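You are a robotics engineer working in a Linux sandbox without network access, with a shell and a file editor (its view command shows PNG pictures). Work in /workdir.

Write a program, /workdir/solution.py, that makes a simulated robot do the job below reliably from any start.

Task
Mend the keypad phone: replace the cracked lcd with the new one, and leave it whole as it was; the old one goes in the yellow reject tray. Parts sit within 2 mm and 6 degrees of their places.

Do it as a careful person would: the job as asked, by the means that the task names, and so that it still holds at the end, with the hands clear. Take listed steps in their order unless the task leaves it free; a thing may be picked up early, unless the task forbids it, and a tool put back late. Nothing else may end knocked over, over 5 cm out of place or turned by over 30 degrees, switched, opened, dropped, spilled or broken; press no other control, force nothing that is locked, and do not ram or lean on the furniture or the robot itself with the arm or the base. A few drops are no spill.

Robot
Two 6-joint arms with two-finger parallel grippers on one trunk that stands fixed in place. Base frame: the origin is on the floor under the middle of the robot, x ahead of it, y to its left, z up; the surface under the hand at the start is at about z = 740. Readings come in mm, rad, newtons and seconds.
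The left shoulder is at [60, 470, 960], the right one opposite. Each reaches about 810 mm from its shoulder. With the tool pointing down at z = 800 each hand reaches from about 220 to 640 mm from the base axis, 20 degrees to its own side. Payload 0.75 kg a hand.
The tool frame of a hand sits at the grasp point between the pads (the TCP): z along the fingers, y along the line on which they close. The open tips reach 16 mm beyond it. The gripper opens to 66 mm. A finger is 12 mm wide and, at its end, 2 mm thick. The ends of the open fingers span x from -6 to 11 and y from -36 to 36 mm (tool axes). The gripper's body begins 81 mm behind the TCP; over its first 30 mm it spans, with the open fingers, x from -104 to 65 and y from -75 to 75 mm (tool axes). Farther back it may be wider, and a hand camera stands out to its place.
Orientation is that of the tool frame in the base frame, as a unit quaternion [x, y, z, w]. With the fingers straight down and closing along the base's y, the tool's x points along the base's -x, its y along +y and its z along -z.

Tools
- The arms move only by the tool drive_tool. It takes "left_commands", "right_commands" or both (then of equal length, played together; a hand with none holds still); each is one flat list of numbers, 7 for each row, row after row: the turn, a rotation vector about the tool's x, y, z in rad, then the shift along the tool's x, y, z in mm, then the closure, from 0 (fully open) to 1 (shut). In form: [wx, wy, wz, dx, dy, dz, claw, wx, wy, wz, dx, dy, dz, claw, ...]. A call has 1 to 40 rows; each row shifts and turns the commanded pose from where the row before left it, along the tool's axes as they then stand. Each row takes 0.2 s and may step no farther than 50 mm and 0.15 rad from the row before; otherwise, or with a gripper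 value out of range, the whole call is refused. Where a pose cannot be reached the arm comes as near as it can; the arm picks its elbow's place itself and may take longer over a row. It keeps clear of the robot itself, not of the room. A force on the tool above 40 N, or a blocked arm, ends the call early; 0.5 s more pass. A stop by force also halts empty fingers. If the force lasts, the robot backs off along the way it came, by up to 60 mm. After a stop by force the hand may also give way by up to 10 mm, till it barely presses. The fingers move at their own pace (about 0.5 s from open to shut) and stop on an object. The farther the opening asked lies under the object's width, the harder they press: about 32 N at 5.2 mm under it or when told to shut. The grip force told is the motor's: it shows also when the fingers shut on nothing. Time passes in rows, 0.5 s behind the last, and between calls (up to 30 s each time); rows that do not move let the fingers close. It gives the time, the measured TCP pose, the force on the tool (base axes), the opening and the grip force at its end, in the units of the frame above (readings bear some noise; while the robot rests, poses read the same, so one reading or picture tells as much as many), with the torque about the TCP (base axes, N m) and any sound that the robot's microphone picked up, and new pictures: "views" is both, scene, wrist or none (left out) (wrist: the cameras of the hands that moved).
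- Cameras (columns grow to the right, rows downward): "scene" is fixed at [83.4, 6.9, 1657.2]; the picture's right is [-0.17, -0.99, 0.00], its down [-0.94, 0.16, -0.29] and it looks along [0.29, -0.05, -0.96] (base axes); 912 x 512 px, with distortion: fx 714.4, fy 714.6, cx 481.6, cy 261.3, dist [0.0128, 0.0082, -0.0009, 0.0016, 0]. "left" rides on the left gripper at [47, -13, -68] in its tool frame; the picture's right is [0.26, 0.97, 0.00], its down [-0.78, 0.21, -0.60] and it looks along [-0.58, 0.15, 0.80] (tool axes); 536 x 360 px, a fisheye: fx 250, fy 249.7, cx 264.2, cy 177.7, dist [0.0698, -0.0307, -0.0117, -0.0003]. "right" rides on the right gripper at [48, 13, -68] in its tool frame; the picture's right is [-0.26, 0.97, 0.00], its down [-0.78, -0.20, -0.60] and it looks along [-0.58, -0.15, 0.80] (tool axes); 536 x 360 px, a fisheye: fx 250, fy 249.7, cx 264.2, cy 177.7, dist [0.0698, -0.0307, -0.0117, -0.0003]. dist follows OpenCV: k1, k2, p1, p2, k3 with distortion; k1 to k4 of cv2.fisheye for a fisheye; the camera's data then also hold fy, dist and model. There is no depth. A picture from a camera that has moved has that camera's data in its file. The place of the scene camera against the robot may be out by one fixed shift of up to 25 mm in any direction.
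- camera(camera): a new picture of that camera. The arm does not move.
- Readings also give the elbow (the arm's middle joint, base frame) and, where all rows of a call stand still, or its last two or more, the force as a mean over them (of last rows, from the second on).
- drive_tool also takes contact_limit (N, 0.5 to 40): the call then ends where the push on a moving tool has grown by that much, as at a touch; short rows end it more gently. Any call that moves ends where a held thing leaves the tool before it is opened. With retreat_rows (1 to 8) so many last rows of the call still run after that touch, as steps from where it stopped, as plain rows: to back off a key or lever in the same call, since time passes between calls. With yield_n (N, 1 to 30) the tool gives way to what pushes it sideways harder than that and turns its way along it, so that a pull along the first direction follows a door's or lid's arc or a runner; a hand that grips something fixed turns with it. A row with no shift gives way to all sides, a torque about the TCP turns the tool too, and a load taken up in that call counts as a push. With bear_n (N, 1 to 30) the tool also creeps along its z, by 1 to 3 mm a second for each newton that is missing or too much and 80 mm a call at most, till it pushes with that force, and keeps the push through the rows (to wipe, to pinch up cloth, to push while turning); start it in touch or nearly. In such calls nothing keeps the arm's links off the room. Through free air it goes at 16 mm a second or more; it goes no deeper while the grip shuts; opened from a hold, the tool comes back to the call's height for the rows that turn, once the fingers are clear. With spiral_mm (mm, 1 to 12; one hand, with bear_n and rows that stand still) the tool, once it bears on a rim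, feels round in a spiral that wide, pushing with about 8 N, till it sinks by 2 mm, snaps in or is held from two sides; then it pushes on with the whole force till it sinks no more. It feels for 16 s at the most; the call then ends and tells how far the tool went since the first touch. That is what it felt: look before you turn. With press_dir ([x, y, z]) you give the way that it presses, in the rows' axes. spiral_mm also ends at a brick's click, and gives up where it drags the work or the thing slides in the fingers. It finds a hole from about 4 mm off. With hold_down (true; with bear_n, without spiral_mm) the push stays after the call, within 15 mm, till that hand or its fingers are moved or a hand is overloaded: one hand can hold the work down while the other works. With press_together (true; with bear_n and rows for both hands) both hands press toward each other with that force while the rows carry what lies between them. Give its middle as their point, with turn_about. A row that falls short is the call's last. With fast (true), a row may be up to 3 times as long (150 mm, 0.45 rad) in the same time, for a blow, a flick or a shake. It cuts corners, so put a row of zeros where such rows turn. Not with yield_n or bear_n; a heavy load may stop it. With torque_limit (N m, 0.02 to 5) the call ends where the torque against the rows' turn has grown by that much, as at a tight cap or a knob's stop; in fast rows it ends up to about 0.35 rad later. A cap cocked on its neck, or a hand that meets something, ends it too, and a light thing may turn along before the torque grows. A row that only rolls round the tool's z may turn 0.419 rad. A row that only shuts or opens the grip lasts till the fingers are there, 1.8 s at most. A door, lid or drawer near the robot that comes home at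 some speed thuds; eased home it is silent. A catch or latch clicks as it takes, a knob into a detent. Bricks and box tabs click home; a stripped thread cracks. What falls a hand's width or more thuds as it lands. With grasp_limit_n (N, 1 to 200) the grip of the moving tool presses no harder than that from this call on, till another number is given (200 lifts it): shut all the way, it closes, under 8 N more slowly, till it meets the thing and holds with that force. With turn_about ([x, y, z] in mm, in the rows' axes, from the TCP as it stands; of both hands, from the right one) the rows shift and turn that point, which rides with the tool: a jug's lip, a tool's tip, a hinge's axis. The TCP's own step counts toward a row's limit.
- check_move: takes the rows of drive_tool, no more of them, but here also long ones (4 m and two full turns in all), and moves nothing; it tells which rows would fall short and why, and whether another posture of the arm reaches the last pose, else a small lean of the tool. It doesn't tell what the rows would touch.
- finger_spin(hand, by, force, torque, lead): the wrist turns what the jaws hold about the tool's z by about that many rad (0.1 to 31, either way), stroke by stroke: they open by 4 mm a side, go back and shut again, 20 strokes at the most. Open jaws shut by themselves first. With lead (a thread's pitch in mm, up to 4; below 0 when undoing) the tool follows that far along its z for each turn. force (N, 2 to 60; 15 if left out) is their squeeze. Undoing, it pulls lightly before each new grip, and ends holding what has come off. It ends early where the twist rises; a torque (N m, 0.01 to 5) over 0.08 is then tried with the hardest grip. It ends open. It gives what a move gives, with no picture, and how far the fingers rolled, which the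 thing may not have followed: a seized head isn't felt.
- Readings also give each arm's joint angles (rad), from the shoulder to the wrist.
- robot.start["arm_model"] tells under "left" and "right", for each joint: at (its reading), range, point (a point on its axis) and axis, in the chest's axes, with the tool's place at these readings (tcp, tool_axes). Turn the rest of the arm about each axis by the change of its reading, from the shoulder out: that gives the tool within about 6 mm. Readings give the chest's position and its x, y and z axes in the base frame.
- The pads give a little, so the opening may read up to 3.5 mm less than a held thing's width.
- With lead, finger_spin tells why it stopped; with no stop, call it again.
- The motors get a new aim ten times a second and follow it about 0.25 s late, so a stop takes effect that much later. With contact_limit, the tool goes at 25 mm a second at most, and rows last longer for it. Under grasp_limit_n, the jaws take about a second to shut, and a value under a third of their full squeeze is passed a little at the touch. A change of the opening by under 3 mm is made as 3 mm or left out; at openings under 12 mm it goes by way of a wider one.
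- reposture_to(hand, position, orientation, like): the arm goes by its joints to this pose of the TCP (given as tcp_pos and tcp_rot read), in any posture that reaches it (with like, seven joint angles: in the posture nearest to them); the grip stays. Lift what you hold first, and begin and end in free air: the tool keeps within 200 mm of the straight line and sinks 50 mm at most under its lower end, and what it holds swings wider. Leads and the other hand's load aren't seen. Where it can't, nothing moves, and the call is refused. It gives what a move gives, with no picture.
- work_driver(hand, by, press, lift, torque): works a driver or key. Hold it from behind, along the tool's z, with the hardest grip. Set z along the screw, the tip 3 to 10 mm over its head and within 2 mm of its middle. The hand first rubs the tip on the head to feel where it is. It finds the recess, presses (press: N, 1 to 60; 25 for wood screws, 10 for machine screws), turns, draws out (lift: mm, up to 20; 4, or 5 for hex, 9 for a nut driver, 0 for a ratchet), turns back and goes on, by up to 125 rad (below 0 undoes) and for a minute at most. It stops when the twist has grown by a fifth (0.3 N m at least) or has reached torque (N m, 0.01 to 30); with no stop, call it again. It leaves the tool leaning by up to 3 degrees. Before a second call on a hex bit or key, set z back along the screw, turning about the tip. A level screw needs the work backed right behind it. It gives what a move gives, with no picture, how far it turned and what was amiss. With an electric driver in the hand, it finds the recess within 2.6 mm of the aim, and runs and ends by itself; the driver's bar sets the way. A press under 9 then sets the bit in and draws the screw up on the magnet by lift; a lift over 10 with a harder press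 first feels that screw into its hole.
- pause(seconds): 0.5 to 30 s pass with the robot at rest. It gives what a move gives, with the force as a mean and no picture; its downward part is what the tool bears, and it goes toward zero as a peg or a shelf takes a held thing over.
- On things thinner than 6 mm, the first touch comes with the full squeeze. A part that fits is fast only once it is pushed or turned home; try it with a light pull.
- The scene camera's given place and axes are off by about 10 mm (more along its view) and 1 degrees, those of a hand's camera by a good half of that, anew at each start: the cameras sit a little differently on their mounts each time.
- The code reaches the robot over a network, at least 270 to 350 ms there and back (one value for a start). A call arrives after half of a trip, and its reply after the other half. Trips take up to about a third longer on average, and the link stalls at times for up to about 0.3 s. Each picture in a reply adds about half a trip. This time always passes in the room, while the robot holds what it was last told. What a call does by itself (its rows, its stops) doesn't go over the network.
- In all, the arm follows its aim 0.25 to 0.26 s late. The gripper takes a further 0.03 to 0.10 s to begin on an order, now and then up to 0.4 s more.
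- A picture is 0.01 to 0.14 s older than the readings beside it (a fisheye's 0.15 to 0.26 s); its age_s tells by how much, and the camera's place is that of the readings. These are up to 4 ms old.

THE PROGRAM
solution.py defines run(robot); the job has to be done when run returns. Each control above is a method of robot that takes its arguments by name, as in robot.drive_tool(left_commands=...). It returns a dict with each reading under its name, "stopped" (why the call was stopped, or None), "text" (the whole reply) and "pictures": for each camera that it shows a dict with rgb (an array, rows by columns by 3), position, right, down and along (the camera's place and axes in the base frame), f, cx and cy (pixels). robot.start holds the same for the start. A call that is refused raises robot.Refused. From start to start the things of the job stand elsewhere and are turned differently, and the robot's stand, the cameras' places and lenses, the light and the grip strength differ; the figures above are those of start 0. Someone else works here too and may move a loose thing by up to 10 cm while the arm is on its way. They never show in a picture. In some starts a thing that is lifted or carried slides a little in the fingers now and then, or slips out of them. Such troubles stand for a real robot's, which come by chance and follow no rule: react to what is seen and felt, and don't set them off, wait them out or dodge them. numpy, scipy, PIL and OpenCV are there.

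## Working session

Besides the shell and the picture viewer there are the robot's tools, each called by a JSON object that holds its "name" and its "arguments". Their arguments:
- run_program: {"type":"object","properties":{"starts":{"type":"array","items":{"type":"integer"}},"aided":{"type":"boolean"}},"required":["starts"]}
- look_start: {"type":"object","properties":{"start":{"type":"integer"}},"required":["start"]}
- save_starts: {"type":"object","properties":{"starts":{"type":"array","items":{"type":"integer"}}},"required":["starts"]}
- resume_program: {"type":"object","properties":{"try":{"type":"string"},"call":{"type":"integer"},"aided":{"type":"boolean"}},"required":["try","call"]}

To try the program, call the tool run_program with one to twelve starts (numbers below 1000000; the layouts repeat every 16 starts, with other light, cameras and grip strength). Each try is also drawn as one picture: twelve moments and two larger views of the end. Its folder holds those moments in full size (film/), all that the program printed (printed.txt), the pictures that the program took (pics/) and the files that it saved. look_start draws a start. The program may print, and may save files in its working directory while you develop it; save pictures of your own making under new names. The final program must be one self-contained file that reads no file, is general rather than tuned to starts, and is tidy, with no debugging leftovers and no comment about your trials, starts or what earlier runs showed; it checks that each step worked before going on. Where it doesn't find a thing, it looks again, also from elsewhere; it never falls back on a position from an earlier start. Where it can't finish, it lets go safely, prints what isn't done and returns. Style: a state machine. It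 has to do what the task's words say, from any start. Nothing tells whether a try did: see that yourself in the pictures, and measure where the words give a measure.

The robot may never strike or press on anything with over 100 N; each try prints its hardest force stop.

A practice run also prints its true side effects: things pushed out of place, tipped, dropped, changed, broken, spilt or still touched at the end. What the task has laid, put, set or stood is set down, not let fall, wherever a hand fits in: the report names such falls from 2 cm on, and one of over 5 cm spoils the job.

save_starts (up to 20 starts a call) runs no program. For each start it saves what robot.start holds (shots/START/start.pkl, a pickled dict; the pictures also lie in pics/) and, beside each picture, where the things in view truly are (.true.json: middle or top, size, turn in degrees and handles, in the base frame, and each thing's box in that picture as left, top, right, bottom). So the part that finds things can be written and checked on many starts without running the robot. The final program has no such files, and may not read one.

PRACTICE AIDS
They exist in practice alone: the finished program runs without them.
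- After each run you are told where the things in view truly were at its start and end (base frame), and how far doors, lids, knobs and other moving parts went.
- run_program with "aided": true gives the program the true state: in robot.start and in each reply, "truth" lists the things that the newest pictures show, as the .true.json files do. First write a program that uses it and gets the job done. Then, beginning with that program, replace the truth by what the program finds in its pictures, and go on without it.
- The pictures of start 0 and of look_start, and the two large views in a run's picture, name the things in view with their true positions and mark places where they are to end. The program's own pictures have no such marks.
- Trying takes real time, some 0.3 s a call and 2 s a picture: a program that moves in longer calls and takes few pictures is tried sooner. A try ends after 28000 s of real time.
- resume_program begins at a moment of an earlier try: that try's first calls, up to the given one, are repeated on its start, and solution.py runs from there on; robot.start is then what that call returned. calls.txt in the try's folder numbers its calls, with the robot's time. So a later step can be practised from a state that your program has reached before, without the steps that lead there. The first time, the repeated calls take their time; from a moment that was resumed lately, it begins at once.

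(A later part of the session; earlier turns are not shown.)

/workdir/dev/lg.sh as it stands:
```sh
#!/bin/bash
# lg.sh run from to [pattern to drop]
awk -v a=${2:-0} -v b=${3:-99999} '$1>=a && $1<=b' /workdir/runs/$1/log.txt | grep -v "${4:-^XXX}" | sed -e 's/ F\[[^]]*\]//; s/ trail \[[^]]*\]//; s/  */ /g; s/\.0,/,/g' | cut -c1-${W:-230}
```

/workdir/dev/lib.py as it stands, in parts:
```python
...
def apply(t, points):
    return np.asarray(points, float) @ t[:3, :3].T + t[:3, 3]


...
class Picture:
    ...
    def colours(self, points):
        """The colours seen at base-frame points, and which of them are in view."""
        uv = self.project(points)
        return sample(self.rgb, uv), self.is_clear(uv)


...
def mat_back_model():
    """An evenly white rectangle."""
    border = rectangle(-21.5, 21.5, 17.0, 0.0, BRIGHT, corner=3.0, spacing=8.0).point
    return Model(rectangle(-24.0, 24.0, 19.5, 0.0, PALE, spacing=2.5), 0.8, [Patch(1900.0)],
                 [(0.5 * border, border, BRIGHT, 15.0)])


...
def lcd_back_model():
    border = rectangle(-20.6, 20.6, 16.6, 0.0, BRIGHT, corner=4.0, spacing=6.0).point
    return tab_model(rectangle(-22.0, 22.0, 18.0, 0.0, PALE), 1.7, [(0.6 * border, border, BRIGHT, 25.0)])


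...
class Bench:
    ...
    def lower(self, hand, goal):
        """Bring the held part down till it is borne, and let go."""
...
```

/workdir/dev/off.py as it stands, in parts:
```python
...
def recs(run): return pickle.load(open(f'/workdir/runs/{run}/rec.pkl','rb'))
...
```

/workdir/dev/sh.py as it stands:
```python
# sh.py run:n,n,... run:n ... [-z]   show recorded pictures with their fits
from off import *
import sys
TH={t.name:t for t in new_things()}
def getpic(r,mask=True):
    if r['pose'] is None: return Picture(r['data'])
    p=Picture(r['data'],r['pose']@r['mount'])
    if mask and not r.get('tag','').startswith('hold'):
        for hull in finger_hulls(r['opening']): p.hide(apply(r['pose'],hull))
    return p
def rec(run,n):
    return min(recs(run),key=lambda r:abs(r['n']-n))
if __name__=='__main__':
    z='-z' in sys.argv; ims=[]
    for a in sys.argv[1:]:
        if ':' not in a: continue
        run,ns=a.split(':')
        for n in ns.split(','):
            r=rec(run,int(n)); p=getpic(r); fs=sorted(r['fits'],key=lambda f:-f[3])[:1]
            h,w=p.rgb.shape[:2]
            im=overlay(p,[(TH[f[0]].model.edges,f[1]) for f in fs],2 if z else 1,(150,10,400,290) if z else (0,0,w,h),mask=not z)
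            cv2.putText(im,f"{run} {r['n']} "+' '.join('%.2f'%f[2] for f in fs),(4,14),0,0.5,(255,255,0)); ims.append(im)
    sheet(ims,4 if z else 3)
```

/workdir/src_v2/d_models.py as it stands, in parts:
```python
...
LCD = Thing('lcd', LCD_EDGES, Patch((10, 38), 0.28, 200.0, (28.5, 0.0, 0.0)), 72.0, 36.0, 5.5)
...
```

```bash
cd /workdir && W=220 dev/lg.sh 045_start4 320 400 ' , '; cd dev; python3 sh.py 045_start4:327,331,362,389,392,507,510
```

```text
 320 !! stopped in row 16 (right hand): the held thing left the tool; the commanded pose is now the measured one ['stopped in row 16 (right hand): the held thing left the tool; the commanded pose is now the measured one'
 320 MISHAP the cracked LCD slipped out of the fingers 
 320 ===== recover t 611.5 wall 302 cpu 29
 321 ===== reject_lcd t 612.7 wall 303 cpu 29
 322 fly r [339.2 -210.9 842.9] op 0.0 goal [343.7 -207.9 851.5] floor 834 lane inf strain [395.9 -13.1]
 324 land r [344.5 -207.5 833.3] op 65.9 miss [-0.8 -0.4 -1.8][0.4 -0.0 0.1]
 325 SIGHT cracked LCD 0.09/11x off inf [340.6 -209.7 745.5] yaw -149.9 rp [0.0 -0.0] tips [-0.6 0.2 71.6] TRUE [297, -235, 746.0] y-170.0 t168 [737, 755.0]
 326 fly r [301.5 -236.0 894.1] op 65.9 goal [300.4 -233.0 901.5] floor 834 lane inf strain [364.4 -14.4]
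 327 land r [300.8 -234.9 883.2] op 65.9 miss [-0.4 1.9 -1.7][-0.1 0.2 0.3]
 328 SIGHT cracked LCD 0.12/19x S 0.55/96 S 1.00/101 L 0.55/95x L 1.00/101 off 54.4 [295.2 -233.7 750.7] yaw -171.8 rp [-0.6 6.8] tips [-15.6 2.1 115.2] TRUE [297, -235, 746.0] y-170.0 t168 [737, 755.0]
 329 fly r [256.9 -241.2 901.7] op 65.9 goal [256.0 -240.3 906.7] floor 834 lane inf strain [335.1 -41.1]
 330 land r [256.9 -239.5 885.9] op 65.9 miss [-0.9 -0.8 0.8][0.0 0.0 -0.2]
 331 SIGHT cracked LCD(BACK) 0.49/77x S 0.49/77x S 0.93/94 off 2.4 [293.8 -235.0 749.6] yaw -172.0 rp [1.2 8.7] tips [22.2 2.2 124.9] TRUE [297, -235, 746.0] y-170.0 t168 [737, 755.0]
 331 PICK cracked LCD right tilt 0 strain [312.3 -41.3]
 331 DRAG cracked LCD [293.8 -235.0 749.6] yaw -172.0 rp [1.2 8.7]
 332 open 0.0 r [255.9 -240.9 883.9] op 0.0 25.0
 333 land r [295.3 -234.3 788.6] op 0.0 miss [2.1 -0.2 -1.0][-0.1 -0.0 -0.4]
 340 sink True r [297.9 -235.3 769.2] op 0.0 miss [-0.5 0.8 0.4][0.3 -0.3 -0.2] load -0.8
 344 touch True r [299.4 -233.7 765.7] op 0.0 part load 5.9
 354 lift r [274.0 -234.3 787.6] op 0.0 by [-0.9 -0.8 25.8][0.0 0.0 -0.2]
 354 MISHAP the cracked LCD was hemmed in and had to be drawn clear 
 354 ===== recover t 669.4 wall 334 cpu 37
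 355 lift r [273.8 -234.7 812.6] op 0.0 by [-0.2 -0.4 25.0][0.0 0.0 -0.5]
 355 ===== reject_lcd t 671.6 wall 335 cpu 37
 356 fly r [271.2 -239.0 842.5] op 0.0 goal [275.0 -233.4 851.5] floor 834 lane inf strain [328.9 -40.2]
 358 land r [276.0 -233.3 832.2] op 65.9 miss [-1.0 -0.1 -0.7][0.1 -0.1 0.6]
 359 SIGHT cracked LCD(BACK) 0.38/-7x S 0.41/56x S 0.93/91 off 21.6 [292.0 -234.4 749.4] yaw -171.8 rp [0.8 8.1] tips [9.8 -2.3 68.7] TRUE [290, -233, 746.0] y-169.0 t169 [737, 754.0]
 360 fly r [291.5 -237.2 844.4] op 65.9 goal [295.6 -233.9 855.4] floor 834 lane inf strain [344.0 -37.0]
 361 land r [295.4 -233.2 834.8] op 65.9 miss [0.2 -0.7 0.6][-0.0 0.1 0.1]
 362 SIGHT cracked LCD(BACK) 0.92/72 S 0.49/76x S 0.92/72 off 1.3 [291.8 -233.4 749.8] yaw -171.7 rp [-0.4 6.8] tips [-8.0 -0.1 68.3] TRUE [290, -233, 746.0] y-169.0 t169 [737, 754.0]
 362 PICK cracked LCD right tilt 0 strain [313.5 -39.4]
 362 DRAG cracked LCD [291.8 -233.4 749.8] yaw -171.7 rp [-0.4 6.8]
 363 open 0.0 r [295.2 -233.2 834.0] op 0.0 22.7
 364 land r [295.3 -233.2 787.7] op 0.0 miss [0.1 0.4 0.1][0.0 0.0 -0.3]
 370 sink True r [294.3 -234.4 770.0] op 0.0 miss [1.1 1.6 -0.2][0.3 -0.3 -0.3] load -0.6
 375 touch True r [295.5 -232.8 765.8] op 0.0 part load 5.1
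 384 lift r [273.0 -238.3 790.1] op 0.0 by [-0.4 0.1 27.5][0.5 -0.4 0.0]
 384 MISHAP the cracked LCD was hemmed in and had to be drawn clear 
 384 ===== recover t 716.6 wall 356 cpu 39
 385 lift r [272.0 -239.9 815.5] op 0.0 by [-1.0 -1.6 25.4][0.2 -0.2 -0.1]
 385 ===== reject_lcd t 718.8 wall 357 cpu 39
 386 fly r [268.4 -242.1 842.6] op 0.0 goal [273.5 -238.4 851.5] floor 834 lane inf strain [324.4 -38.9]
 388 land r [272.7 -237.9 830.2] op 65.9 miss [0.8 -0.5 1.3][-0.4 0.1 -0.2]
 389 SIGHT cracked LCD(BACK) 0.26/-49x S 0.49/77x S 0.93/94 off 18.0 [286.9 -234.0 748.8] yaw -171.9 rp [-0.6 7.6] tips [9.6 1.2 67.1] TRUE [285, -233, 745.0] y-169.0 t170 [738, 753.0]
 389 PICK cracked LCD right tilt 0 strain [307.0 -40.4]
 391 land r [288.7 -234.7 778.7] op 48.0 miss [-0.3 0.8 -0.6][0.3 -0.4 0.5]
 392 SIGHT cracked LCD(BACK) 0.90/67x S 0.41/55x S 0.90/67x L 0.41/55x L 0.90/67x off inf [286.9 -234.0 748.8] yaw -171.9 rp [-0.6 7.6] tips [-1.6 0.9 13.3] TRUE [285, -233, 745.0] y-169.0 t170 [738, 753.0]
 392 MISHAP the cracked LCD has moved 
 392 ===== recover t 732.0 wall 381 cpu 53
 393 lift r [288.2 -235.3 803.9] op 48.0 by [-0.3 -0.4 25.4][0.2 -0.6 0.6]
 393 ===== reject_lcd t 746.7 wall 385 cpu 53
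 394 fly r [287.8 -235.6 847.1] op 48.0 goal [290.5 -233.4 854.8] floor 834 lane inf strain [341.8 -37.2]
 396 land r [291.0 -233.1 834.4] op 65.9 miss [-0.5 -0.3 0.4][0.1 0.0 -0.1]
 397 SIGHT cracked LCD(BACK) 0.93/73 S 0.49/77x S 0.93/73 off 1.3 [286.4 -233.2 749.5] yaw -172.0 rp [-0.9 6.3] tips [-8.4 -0.4 68.2] TRUE [285, -233, 745.0] y-169.0 t170 [738, 753.0]
 397 PICK cracked LCD right tilt 0 strain [310.1 -39.9]
 399 land r [289.6 -234.4 779.2] op 48.0 miss [-1.4 1.2 -0.4][-0.1 0.3 0.1]
 400 SIGHT cracked LCD(BACK) 0.93/70x S 0.41/56x S 0.93/70x L 0.41/56x L 0.93/70x off inf [286.4 -233.2 749.5] yaw -172.0 rp [-0.9 6.3] tips [-2.5 1.2 13.0] TRUE [285, -233, 745.0] y-169.0 t170 [738, 753.0]
 400 MISHAP the cracked LCD has moved 
 400 ===== recover t 759.8 wall 416 cpu 68
```

View /workdir/pics/m.png

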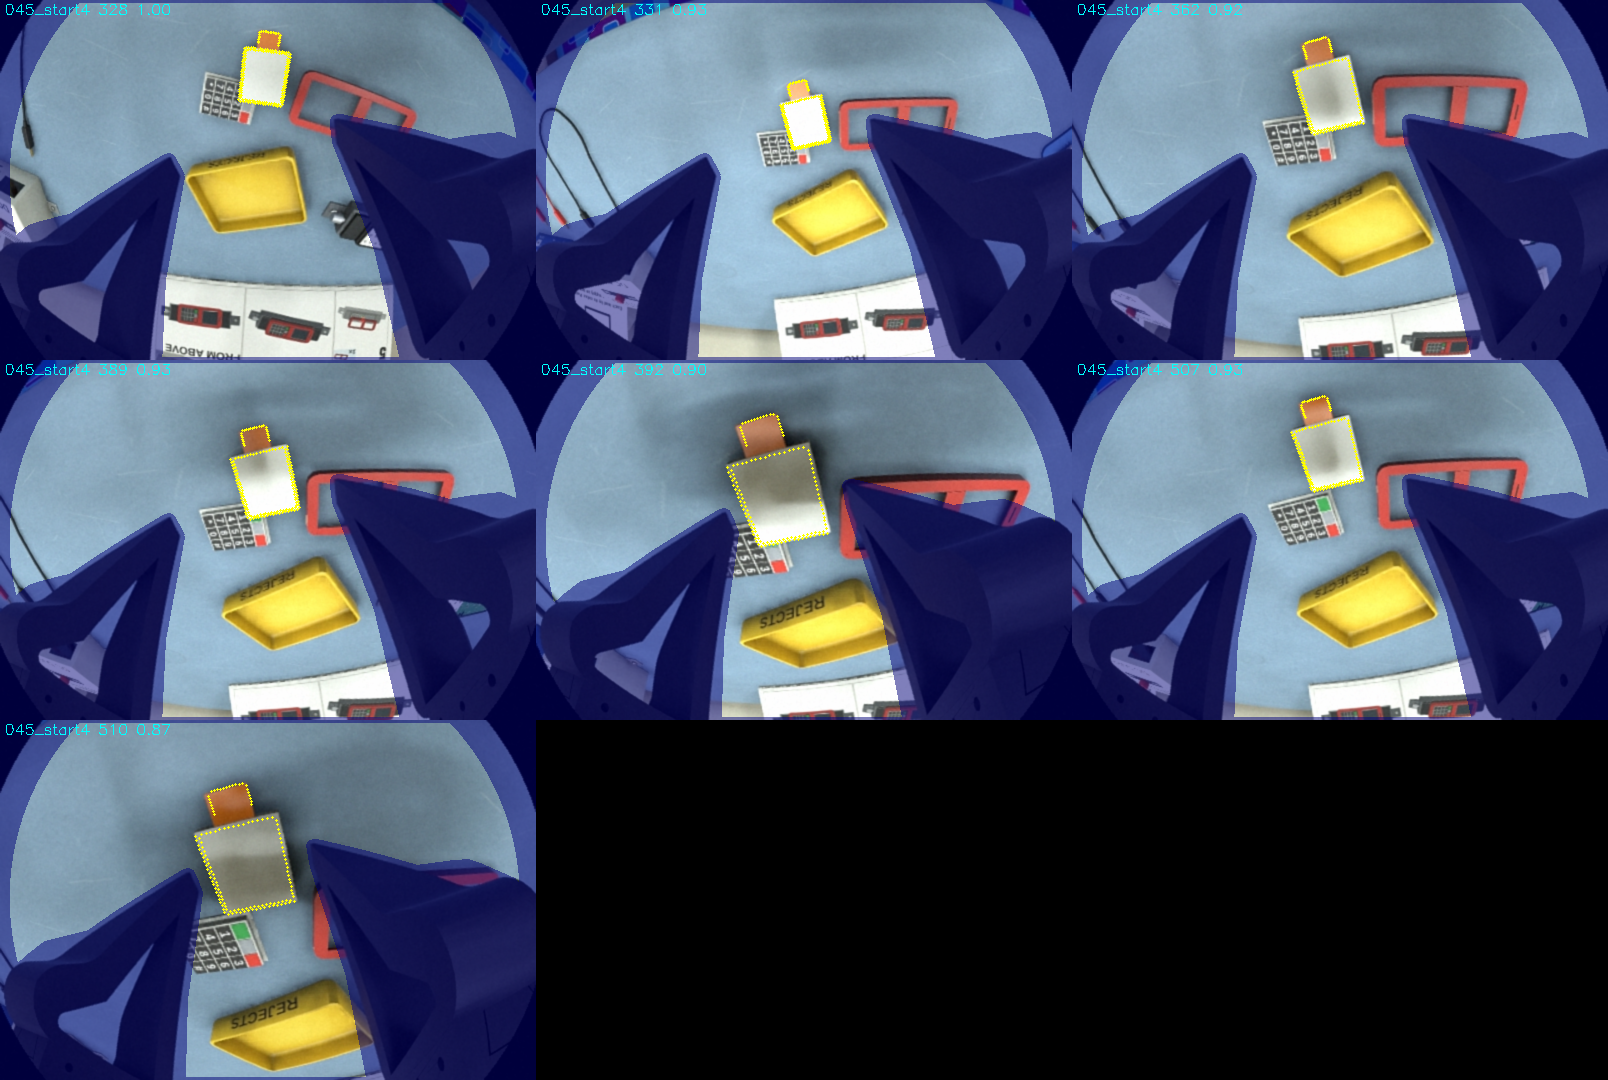

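```bash
cd /workdir/dev && cat > t46.py <<'E'
from sh import *
import glob,os
L=lcd_back_model(); M=mat_back_model(); out={}
for d in sorted(glob.glob('/workdir/runs/04[0-5]*')):
    if not os.path.exists(d+'/rec.pkl'): continue
    run=os.path.basename(d); R=recs(run)
    for r in R[::2]:
        if r['pose'] is None or not r['fits']: continue
        name=r['fits'][0][0]
        if name not in('key mat','new LCD','cracked LCD'): continue
        t=r['truth'].get(name.lower())
        if not t: continue
        m=M if name=='key mat' else L; back=t['tilt']>120
        fs=[f for f in r['fits'] if f[2]>0.7 and np.hypot(*(f[1][:2,3]-t['centre'][:2]))<22]
        if not fs or 40<t['tilt']<140: continue
        f=max(fs,key=lambda f:f[2]); p=getpic(r)
        pts,par,tint,_=m.marks[0]
        (a,s),(b,s2)=(p.colours(apply(f[1],q)) for q in (pts,par)); ok=s&s2
        if ok.sum()<8: continue
        v=((a-0.75*b)@tint)[ok]
        out.setdefault((name=='key mat',back),[]).append((np.percentile(v,20),run,r['n']))
    del R
for k,v in out.items():
    x=np.array([a[0] for a in v]); print('mat' if k[0] else 'lcd','back' if k[1] else 'front',len(x),np.percentile(x,[0,1,5,25,50,75,95,99,100]))
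    v.sort(); print('   ',[(round(a),b[1:],c) for a,b,c in (v[:6] if k[1] else v[-6:])])
E
python3 t46.py
```

```text
mat front 194 [-84.56 -81.97 -69.47 -60.58 -52.74 -37.73 -22.76  -7.68  13.58]
    [(-14, '45_start4', 152), (-10, '41_start22', 252), (-8, '40_start19', 863), (-8, '41_start22', 231), (-7, '41_start22', 204), (14, '41_start25', 1155)]
mat back 102 [ 4.11 16.92 25.1  32.69 37.4  44.67 54.26 56.73 61.82]
    [(4, '40_start25', 177), (17, '40_start17', 311), (20, '41_start16', 707), (24, '41_start25', 1103), (25, '40_start17', 300), (25, '41_start16', 564)]
lcd front 268 [-86.33 -81.1  -67.63 -55.28 -28.87 -11.73   3.35  32.93  46.05]
    [(23, '43_start50', 114), (25, '45_start11', 358), (32, '42_start20', 372), (36, '41_start17', 210), (39, '45_start4', 240), (46, '43_start52', 100)]
lcd back 318 [-7.12 10.46 27.56 37.9  43.15 51.53 58.24 60.97 65.01]
    [(-7, '45_start4', 494), (1, '45_start4', 486), (7, '45_start4', 478), (9, '45_start4', 510), (15, '45_start4', 502), (17, '45_start4', 362)]
```

```bash
cd /workdir; wc -l src/*.py; cat src/d_models.py
```

```text
  121 src/a_geo.py
   96 src/b_pic.py
  200 src/c_fit.py
  229 src/d_models.py
  300 src/e_hand.py
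  664 src/f_job.py
 1610 total
# ---------------------------------------------------- the things, and finding them
# Each thing's frame lies in the middle of its top, with x toward the phone's keypad end.

TABLE = 740.0
BRIGHT = np.array([0.33, 0.34, 0.33])
RED = np.array([1.0, -1.0, 0.0])
GREEN = np.array([-1.0, 1.0, 0.0])
ORANGE = np.array([0.8, 0.0, -0.8])
YELLOW = np.array([0.4, 0.4, -0.8])
PALE = np.array([0.5, 0.25, 0.25])
STEEP = 22.0


class Patch:
    """A plainly coloured piece of a thing: its area in mm2, its place on the thing, its hues and least saturation.

    Without hues it is white: far paler than most of what lies round it.
    """

    def __init__(self, area, place=(0.0, 0.0, 0.0), hues=None, saturation=0.28):
        self.area, self.place, self.hues, self.saturation = area, place, hues, saturation

    def shows(self, picture, points):
        """Which of a grid of points have this colour, and which of them are in view."""
        colours, in_view = picture.colours(points)
        if self.hues is None:
            paleness = colours.min(-1)
            return in_view & (paleness > 1.4 * np.median(np.r_[paleness[in_view], 0.0])), in_view
        hue, saturation, value = cv2.split(cv2.cvtColor(colours, cv2.COLOR_RGB2HSV))
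        return (in_view & (value > 50) & (saturation > self.saturation)
                & ((hue - self.hues[0]) % 360 < self.hues[1] - self.hues[0])), in_view

    def blobs(self, picture, centre, radius, pitch=1.25):
        """Middles of such pieces in the level square round a base-frame point, the nearest first."""
        line = np.arange(-radius, radius, pitch)
        mask = self.shows(picture, (centre + grid(line, line)).reshape(len(line), -1, 3))[0]
        _, _, stats, middles = cv2.connectedComponentsWithStats(mask.astype(np.uint8))
        fitting = np.abs(np.log(stats[1:, cv2.CC_STAT_AREA] * pitch ** 2 / self.area) + 0.3) < 1.0
        middles = middles[1:][fitting] * pitch - radius
        return [centre + np.r_[m, 0.0] for m in sorted(middles, key=np.linalg.norm)]


def fascia_model(plate=0.0):
    """A red frame with two windows, whose plate lies so far under the top."""
    return Model(rectangle(-57.0, 57.0, 25.0, 0.0, RED, drop=6.2, corner=10.0)
                 + rectangle(-46.5, -7.5, 18.2, -plate, RED, drop=0.45, hole=True)
                 + rectangle(3.65, 49.25, 18.2, -plate, RED, drop=0.45, hole=True),
                 0.6, [Patch(2600.0, (-2.0, 0.0, 0.0), (-18, 16))])


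def mat_model():
    """Twelve dark keys, and a row with a green, a grey and a red one."""
    def key(row, column, tint):
        x, y = 8.6 * (row - 2), 11.5 * (column - 1)
        return rectangle(x - 3.85, x + 3.85, 5.3, 0.0, tint, corner=1.2, y=y, spacing=2.7)

    grey, side = grid([-18.7, -15.7], [-2.5, 0.0, 2.5]), np.array([0.0, 11.5, 0.0])
    return Model(sum((key(row, column, -BRIGHT) for row in range(1, 5) for column in range(3)),
                     key(0, 0, 1.5 * GREEN) + key(0, 2, RED)), 0.42,
                 [Patch(80.0, (-17.2, -11.5, 0.0), (85, 170), 0.25), Patch(80.0, (-17.2, 11.5, 0.0), (-18, 12), 0.3)],
                 [(grey - side, grey, GREEN, 8.0), (grey + side, grey, RED, 12.0)])


def mat_back_model():
    """An evenly white rectangle."""
    border = rectangle(-21.5, 21.5, 17.0, 0.0, BRIGHT, corner=3.0, spacing=8.0).point
    return Model(rectangle(-24.0, 24.0, 19.5, 0.0, PALE, spacing=2.5), 0.8, [Patch(1900.0)],
                 [(0.5 * border, border, BRIGHT, 15.0)])


def tab_model(edges, depth, marks):
    """An LCD with these edges and marks, and an orange tab so far under the top at one end."""
    tab = grid([30.0, 31.5, 33.0], [-4.5, -1.5, 1.5, 4.5], -depth)
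    return Model(edges + rectangle(25.0, 36.0, 8.0, -depth, ORANGE, sides='XyY', spacing=1.3), 0.55,
                 [Patch(200.0, (28.5, 0.0, 0.0), (10, 38))], marks + [(tab, tab - (15.0, 0.0, -depth), ORANGE, 15.0)])


def lcd_model():
    """A glass in a pale frame."""
    frame = rectangle(-20.6, 20.6, 16.6, 0.0, BRIGHT, corner=4.0, spacing=6.0)
    return tab_model(rectangle(-22.0, 22.0, 18.0, 0.0, PALE, drop=np.nan, sides='xyY')
                     + segment((22.0, -16.5, 0), (22.0, -9.5, 0), (1, 0, 0), PALE, np.nan)
                     + segment((22.0, 9.5, 0), (22.0, 16.5, 0), (1, 0, 0), PALE, np.nan)
                     + segment((22.0, -6.0, 0), (22.0, 6.0, 0), (1, 0, 0), -ORANGE, np.nan)
                     + rectangle(-20.5, 20.5, 16.5, 0.0, BRIGHT, hole=True),
                     3.6, [(frame.point, frame.point - 4.5 * frame.out, BRIGHT, 0.0)])


def lcd_back_model():
    border = rectangle(-20.6, 20.6, 16.6, 0.0, BRIGHT, corner=4.0, spacing=6.0).point
    return tab_model(rectangle(-22.0, 22.0, 18.0, 0.0, PALE), 1.7, [(0.6 * border, border, BRIGHT, 25.0)])


def fitted_lcd_model():
    """The LCD in the opened phone, next to the white sheet that lies under the keys."""
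    lcd = lcd_model()
    lcd.edges += rectangle(38.1, 78.2, 19.2, -3.8, BRIGHT, corner=3.0)
    return lcd


def tray_model():
    return Model(rectangle(-55.0, 55.0, 45.0, 0.0, YELLOW, drop=22.0, corner=11.0, spacing=3.0),
                 0.6, [Patch(10500.0, hues=(36, 65), saturation=0.45)])


class Surface:
    """The table as one picture shows it: its usual tone and brightness."""

    AREA = grid(np.arange(200.0, 480.0, 6.0), np.arange(-350.0, 350.0, 6.0), TABLE)

    def __init__(self, picture):
        self.picture = picture
        tone, light = self.looks(self.AREA)
        counts, bins = np.histogram(tone, np.arange(-0.1, 0.25, 0.005))
        self.tone = bins[np.convolve(counts, np.ones(7), 'same').argmax()] + 0.0025
        self.light = np.median(np.r_[light[np.abs(tone - self.tone) < 0.02], 0.0])

    def looks(self, points):
        """How much bluer than red, and how bright, those of the points are that are in view."""
        colours, in_view = self.picture.colours(points)
        colours = colours[in_view]
        return (colours[:, 2] - colours[:, 0]) / (colours.sum(1) + 30.0), colours.sum(1)

    def covered(self, points):
        """How many of the points show something other than the table."""
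        return int((np.abs(self.looks(points)[0] - self.tone) > 0.04).sum())

    def is_paper(self, points):
        tone, light = self.looks(points)
        return ((np.abs(tone - self.tone + 0.1) < 0.06) & (light > 0.9 * self.light)).sum() > 0.35 * len(tone)


class Thing:
    """Something that the cameras can find: its looks, its size and where it was last seen.

    looks are the models of the faces that it may turn up, and model is the one that was last seen.
    top is the height at which it is looked for, and footprint what it takes up of the table.
    """

    def __init__(self, name, model, size, top, footprint=None):
        self.name, self.front, self.top = name, model, top
        self.length, self.width, self.height = size
        self.footprint = footprint or size[:2]
        self.pose = self.home = self.back = None
        self.show(model)

    def show(self, model):
        self.model, self.looks = model, [model]

    def rim(self, margin=0.0):
        """Points round the thing's top, in its own frame."""
        x, y = self.length / 2 + margin, self.width / 2 + margin
        return rectangle(-x, x, y, 0.0, BRIGHT, corner=0.0, spacing=8.0).point

    def hull(self):
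        return grid([-self.length / 2, self.length / 2], [-self.width / 2, self.width / 2], [0.0, -self.height])


class Handle:
    """Two faces by which a part can be held: their distance, the opening for coming down round them,
    and the least and the most depth of the fingers under the part's top."""

    def __init__(self, width, spread, depths):
        self.width, self.spread, self.depths = width, spread, depths


class Part(Thing):
    """A part of the phone. It is held by its sides; by its ends only where it leans on something,
    and by its flange, if it has one, only where it lies on its face.

    snaps tells whether it clicks home, and push is the most that it is pressed with. home is its
    place in the phone until it is first taken out. seat is the pose that it is to get there, as
    read in the grasp that will put it in, so that the arm's errors cancel.
    """

    def __init__(self, name, faces, size, top, sides, ends, push, snaps, home=None, footprint=None, flange=None):
        super().__init__(name, faces[0], size, top, footprint)
        self.back, self.sides, self.ends, self.flange = faces[1], sides, ends, flange
        self.push, self.snaps, self.home = push, snaps, home
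        self.seat = self.grasp = None
        self.misses = self.drags = 0

    def has_fallen(self, over):
        """Note that the part fell from over a place, and may lie on either face."""
        self.pose = with_height(levelled(over), TABLE + self.height)
        self.model, self.looks = self.front, [self.front, self.back]

    def to_grasp(self):
        """The pose that the hand goes by: that of the part, unless it leans too steeply for a grasp."""
        return self.pose if lean_of(self.pose) < STEEP else levelled(self.pose)

    def is_seated(self, proud=1.5):
        off = inverse(self.seat) @ self.pose
        return np.hypot(*off[:2, 3]) < 1.8 and off[2, 3] < proud and abs(yaw_of(off)) < 3.0 and lean_of(off) < 3.0

    def foot(self):
        x, y = self.length / 2, self.width / 2
        return grid(np.linspace(-x, x, 13), np.linspace(-y, y, 7), -self.height)

    def finger_room(self, reach):
        """Points of the table beside the part, out to so far beyond the open fingers' ends."""
        beside = self.sides.spread / 2 + np.arange(4.0, reach, 5.0)
        return grid(np.linspace(-12.0, 12.0, 4), np.r_[-beside, beside], -self.height)

    def room(self):
        """Points that cover what the part and the open fingers need of the table."""
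        x, y, reach = self.length / 2 + 14.0, self.width / 2 + 6.0, self.sides.spread / 2 + 16.0
        return np.r_[grid(np.linspace(-x, x, 13), np.linspace(-y, y, 7), -self.height),
                     grid([-20.0, -10.0, 0.0, 10.0, 20.0], [-reach, reach], -self.height)]


def new_things():
    """The fascia, the key mat, the cracked LCD, the new LCD (which lies on a board) and the tray.

    The fascia is longer than the fingers open: its ends are those of the bridge between its windows.
    """
    lcd = dict(faces=(lcd_model(), lcd_back_model()), size=(44.0, 36.0, 5.5), push=26.0, snaps=True,
               sides=Handle(36.0, 48.0, (1.3, 2.7)), ends=Handle(44.0, 56.0, (1.8, 3.8)))
    return (Part('fascia', (fascia_model(), fascia_model(6.2)), (114.0, 50.0, 7.0), TABLE + 34.0,
                 sides=Handle(50.0, 60.0, (3.8, 5.8)), ends=Handle(11.2, 28.0, (5.0, 9.0)),
                 push=33.0, snaps=True, home=shift()),
            Part('key mat', (mat_model(), mat_back_model()), (48.0, 35.0, 7.2), TABLE + 35.0,
                 sides=Handle(35.0, 48.0, (1.9, 3.8)), ends=Handle(48.0, 60.0, (4.5, 8.0)),
                 flange=Handle(39.0, 52.0, (2.2, 4.6)), push=7.0, snaps=False, home=shift(27.0, 0.0, 1.0)),
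            Part('cracked LCD', top=TABLE + 32.5, home=shift(-27.0, 0.0, -1.5), footprint=(72.0, 36.0), **lcd),
            Part('new LCD', top=TABLE + 17.0, footprint=(90.0, 75.0), **lcd),
            Thing('tray', tray_model(), (110.0, 90.0, 22.0), TABLE + 22.0))
```

```bash
cd /workdir; cat src/c_fit.py; cat mk.sh; cat dev/sum.sh
```

```text
# --------------------------------------------------------------- edge models

class Edges:
    """Points on a thing's edges, each with its direction, its outward side and the colour step there.

    drop is the height of a wall of the same colour under the edge: where the
    camera sees that wall, the step lies at the wall's foot. With a drop of NaN
    the wall's look is unknown, and the edge is left out there.
    """

    FIELDS = ('point', 'along', 'out', 'tint', 'drop')

    def __init__(self, point, along, out, tint, drop):
        self.point, self.along, self.out, self.tint, self.drop = point, along, out, tint, drop

    def __add__(self, other):
        return Edges(*(np.concatenate([getattr(self, f), getattr(other, f)]) for f in self.FIELDS))

    def __len__(self):
        return len(self.point)

    def only(self, keep):
        return Edges(*(getattr(self, f)[keep] for f in self.FIELDS))

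    def seen_from(self, in_camera):
        """The edges as they show to a camera in whose frame the thing has this pose."""
        facing = ((inverse(in_camera)[:3, 3] - self.point) * self.out).sum(1) > 0
        point = self.point - np.outer(np.where(facing, self.drop, 0.0), UP)
        return Edges(point, self.along, self.out, self.tint, self.drop).only(np.isfinite(point[:, 2]))

    def outline(self, picture, in_camera):
        """The points' pixels, and their outward normals in the picture."""
        uv, ahead, outside = picture.pixels(apply(in_camera, np.array(
            [self.point, self.point + 0.3 * self.along, self.point + 0.3 * self.out])))
        normal = unit(ahead - uv)[:, ::-1] * [1, -1]
        return uv, normal * np.where(((outside - uv) * normal).sum(1) < 0, -1, 1)[:, None]


def segment(a, b, out, tint, drop=0.0, spacing=2.0):
    a, b = np.array(a, float), np.array(b, float)
    count = max(2, int(round(np.linalg.norm(b - a) / spacing)) + 1)
    rows = np.ones((count, 1))
    return Edges(np.linspace(a, b, count), rows * unit(b - a), rows * np.array(out, float),
                 rows * np.array(tint, float), np.full(count, float(drop)))


def rectangle(x0, x1, half, z, tint, drop=0.0, corner=1.5, hole=False, y=0.0, sides='xXyY', spacing=2.0):
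    """The edges of a level rectangle whose inside (for a hole: outside) has the tint."""
    s = -1.0 if hole else 1.0
    y0, y1 = y - half, y + half
    lines = {'x': ((x0, y0 + corner, z), (x0, y1 - corner, z), (-s, 0, 0)),
             'X': ((x1, y0 + corner, z), (x1, y1 - corner, z), (s, 0, 0)),
             'y': ((x0 + corner, y0, z), (x1 - corner, y0, z), (0, -s, 0)),
             'Y': ((x0 + corner, y1, z), (x1 - corner, y1, z), (0, s, 0))}
    parts = [segment(*lines[side], tint, drop, spacing) for side in sides]
    return sum(parts[1:], parts[0])


class Fit:
    """A fitted pose, with the number of edge points in view and of those that agree."""

    def __init__(self, t, in_view, count):
        self.pose, self.in_view, self.count = t, in_view, count
        self.share = count / max(in_view, 1)
        self.merit, self.sound, self.model = count, False, None


EDGE_MIN = 10.0
LEVEL = [np.eye(4)]
LEANING = LEVEL + [turn('x', a) for a in (-55, -30, 30, 55)] + [turn('y', a) for a in (-45, -22, 22, 45)]


def refine(views, start, sigma, reaches=(6, 4, 2.5, 2), prior=None):
    """Fit one pose to the edges in (picture, edges) views.

    sigma holds the prior's spread: degrees about, and mm along, the thing's axes.
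    """
    prior = start if prior is None else prior
    stiff = 1.0 / np.r_[np.radians(sigma[:3]), sigma[3:]]
    nudges = np.diag([1e-4] * 3 + [1e-2] * 3)
    nudged = [from_twist(v) for v in nudges]
    t = start
    for reach in reaches:
        found = []
        for picture, model in views:
            to_camera = inverse(picture.camera)
            edges = model.seen_from(to_camera @ t)
            uv, normal = edges.outline(picture, to_camera @ t)
            offset, height = find_edges(picture.rgb, uv, normal, edges.tint, reach)
            goal = uv + offset[:, None] * normal
            clear = picture.is_clear(uv) & picture.is_clear(goal)
            found.append((picture, to_camera, edges.point[clear], goal[clear], normal[clear], height[clear]))
        height = np.concatenate([f[5] for f in found])
        trust = np.clip(height / (2.5 * EDGE_MIN), 0, 1) * (height > EDGE_MIN)

        def misses(at):
            return np.concatenate([((pic.pixels(apply(cam @ at, p)) - q) * n).sum(1)
                                   for pic, cam, p, q, n, _ in found])

        for scale in (0.6, 0.4, 0.25, 0.25):
            miss = misses(t)
            slope = np.array([misses(t @ n) - miss for n in nudged]).T / nudges.diagonal()
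            weight = trust / (1 + (miss / (scale * max(reach, 2))) ** 2) ** 2 / 0.6 ** 2
            normal_matrix = slope.T @ (slope * weight[:, None]) + np.diag(stiff ** 2)
            pull = slope.T @ (weight * miss) + stiff ** 2 * to_twist(inverse(prior) @ t)
            t = t @ from_twist(-np.linalg.solve(normal_matrix, pull))
    return Fit(t, len(height), int(((np.abs(misses(t)) < 0.8) & (height > EDGE_MIN)).sum()))


def best_guesses(picture, edges, guesses, keep=3, blur=1.5):
    """The poses, of many, at which the edges best meet the picture's colour steps."""
    image = cv2.GaussianBlur(picture.rgb, (0, 0), blur)
    guesses = inverse(picture.camera) @ np.asarray(guesses)
    edges = edges.seen_from(guesses[len(guesses) // 2]).only(slice(None, None, max(1, len(edges) // 80)))
    scores = []
    for chunk in np.array_split(guesses, 1 + len(guesses) // 1000):
        uv, outside = (picture.pixels(apply_each(chunk, p)) for p in (edges.point, edges.point + 0.3 * edges.out))
        step = unit(outside - uv) * 1.3 * blur
        fall = ((sample(image, uv - step) - sample(image, uv + step)) * edges.tint).sum(-1)
        scores.append((np.tanh(np.maximum(fall, -3.0) / 30.0) * picture.is_clear(uv)).sum(1))
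    best = []
    for i in np.argsort(-np.concatenate(scores))[:300]:
        if all(np.abs(apply(guesses[i], edges.point) - apply(b, edges.point)).max() > 3.0 for b in best):
            best.append(guesses[i])
            if len(best) == keep:
                break
    return [picture.camera @ b for b in best]


def spread_around(t, xy, step, yaws=(0.0,), depths=(0.0,), way=UP):
    """A grid of poses round t, in its own axes; the depths count along a way."""
    line = np.arange(-np.ceil(xy / step), np.ceil(xy / step) + 0.5) * step
    offsets = (grid(line, line)[:, None] + np.outer(depths, way)).reshape(-1, 3)
    out = np.tile(np.array([turn('z', yaw) for yaw in yaws])[:, None], (1, len(offsets), 1, 1))
    out[:, :, :3, 3] = offsets
    return t @ out.reshape(-1, 4, 4)


class Model:
    """How a thing looks: its edges, the share of them that has to show, its patches of colour and its marks.

    A mark is (points, other points, tint, least): each of the points shows more
    of the tint than three quarters of what its partner shows, by at least so much.
    """

    def __init__(self, edges, least_share, patches, marks=()):
        self.edges, self.least_share, self.patches, self.marks = edges, least_share, patches, marks

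    def judged(self, picture, fit):
        faults, in_view = 0, 0
        for points, partners, tint, least in self.marks:
            (here, seen), (there, seen_too) = (picture.colours(apply(fit.pose, p)) for p in (points, partners))
            faults += (((here - 0.75 * there) @ tint < least) & seen & seen_too).sum()
            in_view += (seen & seen_too).sum()
        fit.merit, fit.model = fit.count - 3 * faults, self
        fit.sound = (fit.share > self.least_share and fit.count > 0.3 * len(self.edges)
                     and faults <= 0.2 * in_view)
        return fit

    def locate(self, picture, guess, xy, yaw=4.0, depth=0.0, sigma=(3, 3, 6, 10, 10, 6)):
        """Search round a guess for the thing, and fit it; the guess wins unless another fit is clearly better."""
        eye = apply(inverse(guess), picture.camera[:3, 3])
        distance = np.linalg.norm(eye)
        pixel = distance / picture.focal[0]
        blur = max(np.clip(0.7 / pixel, 0.6, 1.5), xy / 18.0 / pixel)
        step = max(1.0, 2.0 * blur * pixel)
        size = np.linalg.norm(self.edges.point[:, :2], axis=1).max()
        yaws = np.linspace(-yaw, yaw, 1 + 2 * int(np.ceil(np.radians(yaw) * size / (1.5 * step))))
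        depths = np.linspace(-depth, depth, 1 + 2 * int(np.ceil(depth * size / distance / (1.5 * step))))
        reaches = np.clip(np.array([2.4, 1.6, 1.0, 0.8]) / pixel, 1.5, 6.0)
        guesses = spread_around(guess, xy, step, yaws, depths, unit(eye))
        fits = [self.judged(picture, refine([(picture, self.edges)], start, np.array(sigma, float), reaches, guess))
                for start in [guess] + best_guesses(picture, self.edges, guesses, blur=blur)]
        return max(fits, key=lambda fit: fit.merit + (0.05 * fit.count if fit is fits[0] else 0.0))

    def fit_at(self, picture, patch, blob, leans):
        """The best fit of the thing, turned any way and with one of these leans, with a patch of it at a point."""
        slack = 2.0 + 0.05 * np.sqrt(patch.area)
        ray = picture.camera[:3, 3] - blob
        distance = np.linalg.norm(ray)

        def best_from(starts):
            return max((self.locate(picture, start, slack, 4.0, 0.06 * distance, (8, 8, 10, 20, 20, 20))
                        for start in starts), key=lambda fit: fit.merit)

        depths = np.linspace(-10.0, 30.0, 1 + int(2500.0 / distance) // 4) if len(leans) > 1 else [0.0]
        turns = spread_around(shift(*blob), slack, slack / 2, np.arange(0.0, 360.0, 4.0), depths, unit(ray))
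        blur = np.clip(1.2 * picture.focal[0] / distance, 0.8, 3.0)
        fit = best_from(start for lean in leans for start in best_guesses(
            picture, self.edges, turns @ lean @ shift(*-np.array(patch.place)), 1 + 2 // len(leans), blur))
        return best_from([fit.pose, fit.pose @ turn('z', 180.0)])

    def search(self, picture, centre, radius, leans, may_be):
        """The sound fits within a square round a point, at places where the thing may be."""
        blobs = [(patch, blob) for patch in self.patches
                 for blob in patch.blobs(picture, np.array(centre, float), radius)[:12] if may_be(shift(*blob))]
        fits = [self.fit_at(picture, patch, blob, leans) for patch, blob in blobs[:12 if leans is LEVEL else 3]]
        return [fit for fit in fits if fit.sound and may_be(fit.pose)]


#!/bin/bash
# ./mk.sh            traced build;  ./mk.sh final   plain build;  ./mk.sh <state.pkl>   traced build that resumes
cd /workdir; cat src/[a-z]_*.py > dev/lib.py
if [ "$1" = final ]; then cp dev/lib.py solution.py; else cat dev/lib.py dev/trace.py > solution.py; [ -n "$1" ] && echo "RESUME='$1'" >> solution.py; fi
python3 -m py_compile solution.py
#!/bin/bash
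# sum.sh runprefix : one compact block a run
for d in /workdir/runs/$1*; do echo "== $(basename $d) $(tail -1 $d/log.txt | sed 's/  */ /g')"
python3 - $d <<'PY'
import sys,re
L=open(sys.argv[1]+'/log.txt').read().split('\n'); out=[]; last=None
for i,l in enumerate(L):
    t=l.split()
    if len(t)<2: continue
    if t[1]=='PICK': out.append(f"{t[0]}:{t[2][:3]}.{re.search(r'(l|r)(eft|ight) tilt',l).group(1)}{re.search(r'tilt (-?\d+)',l).group(1)}")
    if t[1]=='MISHAP': out.append('\n   MISHAP@'+t[0]+' '+' '.join(t[2:])[:70]+'\n  ')
    if t[1] in('FINGERPRESSED','LAYFLAT','TURNOVER','TAKE','DRAG','DROPPED'): out.append('{'+t[0]+' '+' '.join(t[1:])[:(130 if t[1]=='DROPPED' else 60)]+'}')
    if t[1]=='!!' and 'pop' in l and L[i+1].split()[1:2]==['ease']: out.append('POP!')
    if t[1]=='settle_in': n0=int(t[0])
    if t[1]=='press_home': n1=int(t[0])
    if t[1]=='HOLD' and L[i-1].split()[1] in('.','press_home'):
        p=L[i-1] if L[i-1].split()[1]=='.' else L[i-2]; m=re.search(r'load (\S+)',p); s=re.search(r'seat (\[.*?\])',l)
        out.append(f"<{n1-n0}+{int(t[0])-n1-1} {m and m.group(1)}N{' snap' if any('snap' in x for x in L[i-3:i]) else ''} {s and s.group(1)}>")
    if t[1]=='!!' and not re.search("snap|pop'|left the tool|stops so far",l): out.append('!!'+t[0]+' '+' '.join(t[2:])[:50])
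print('  ',' '.join(out))
PY
done
```

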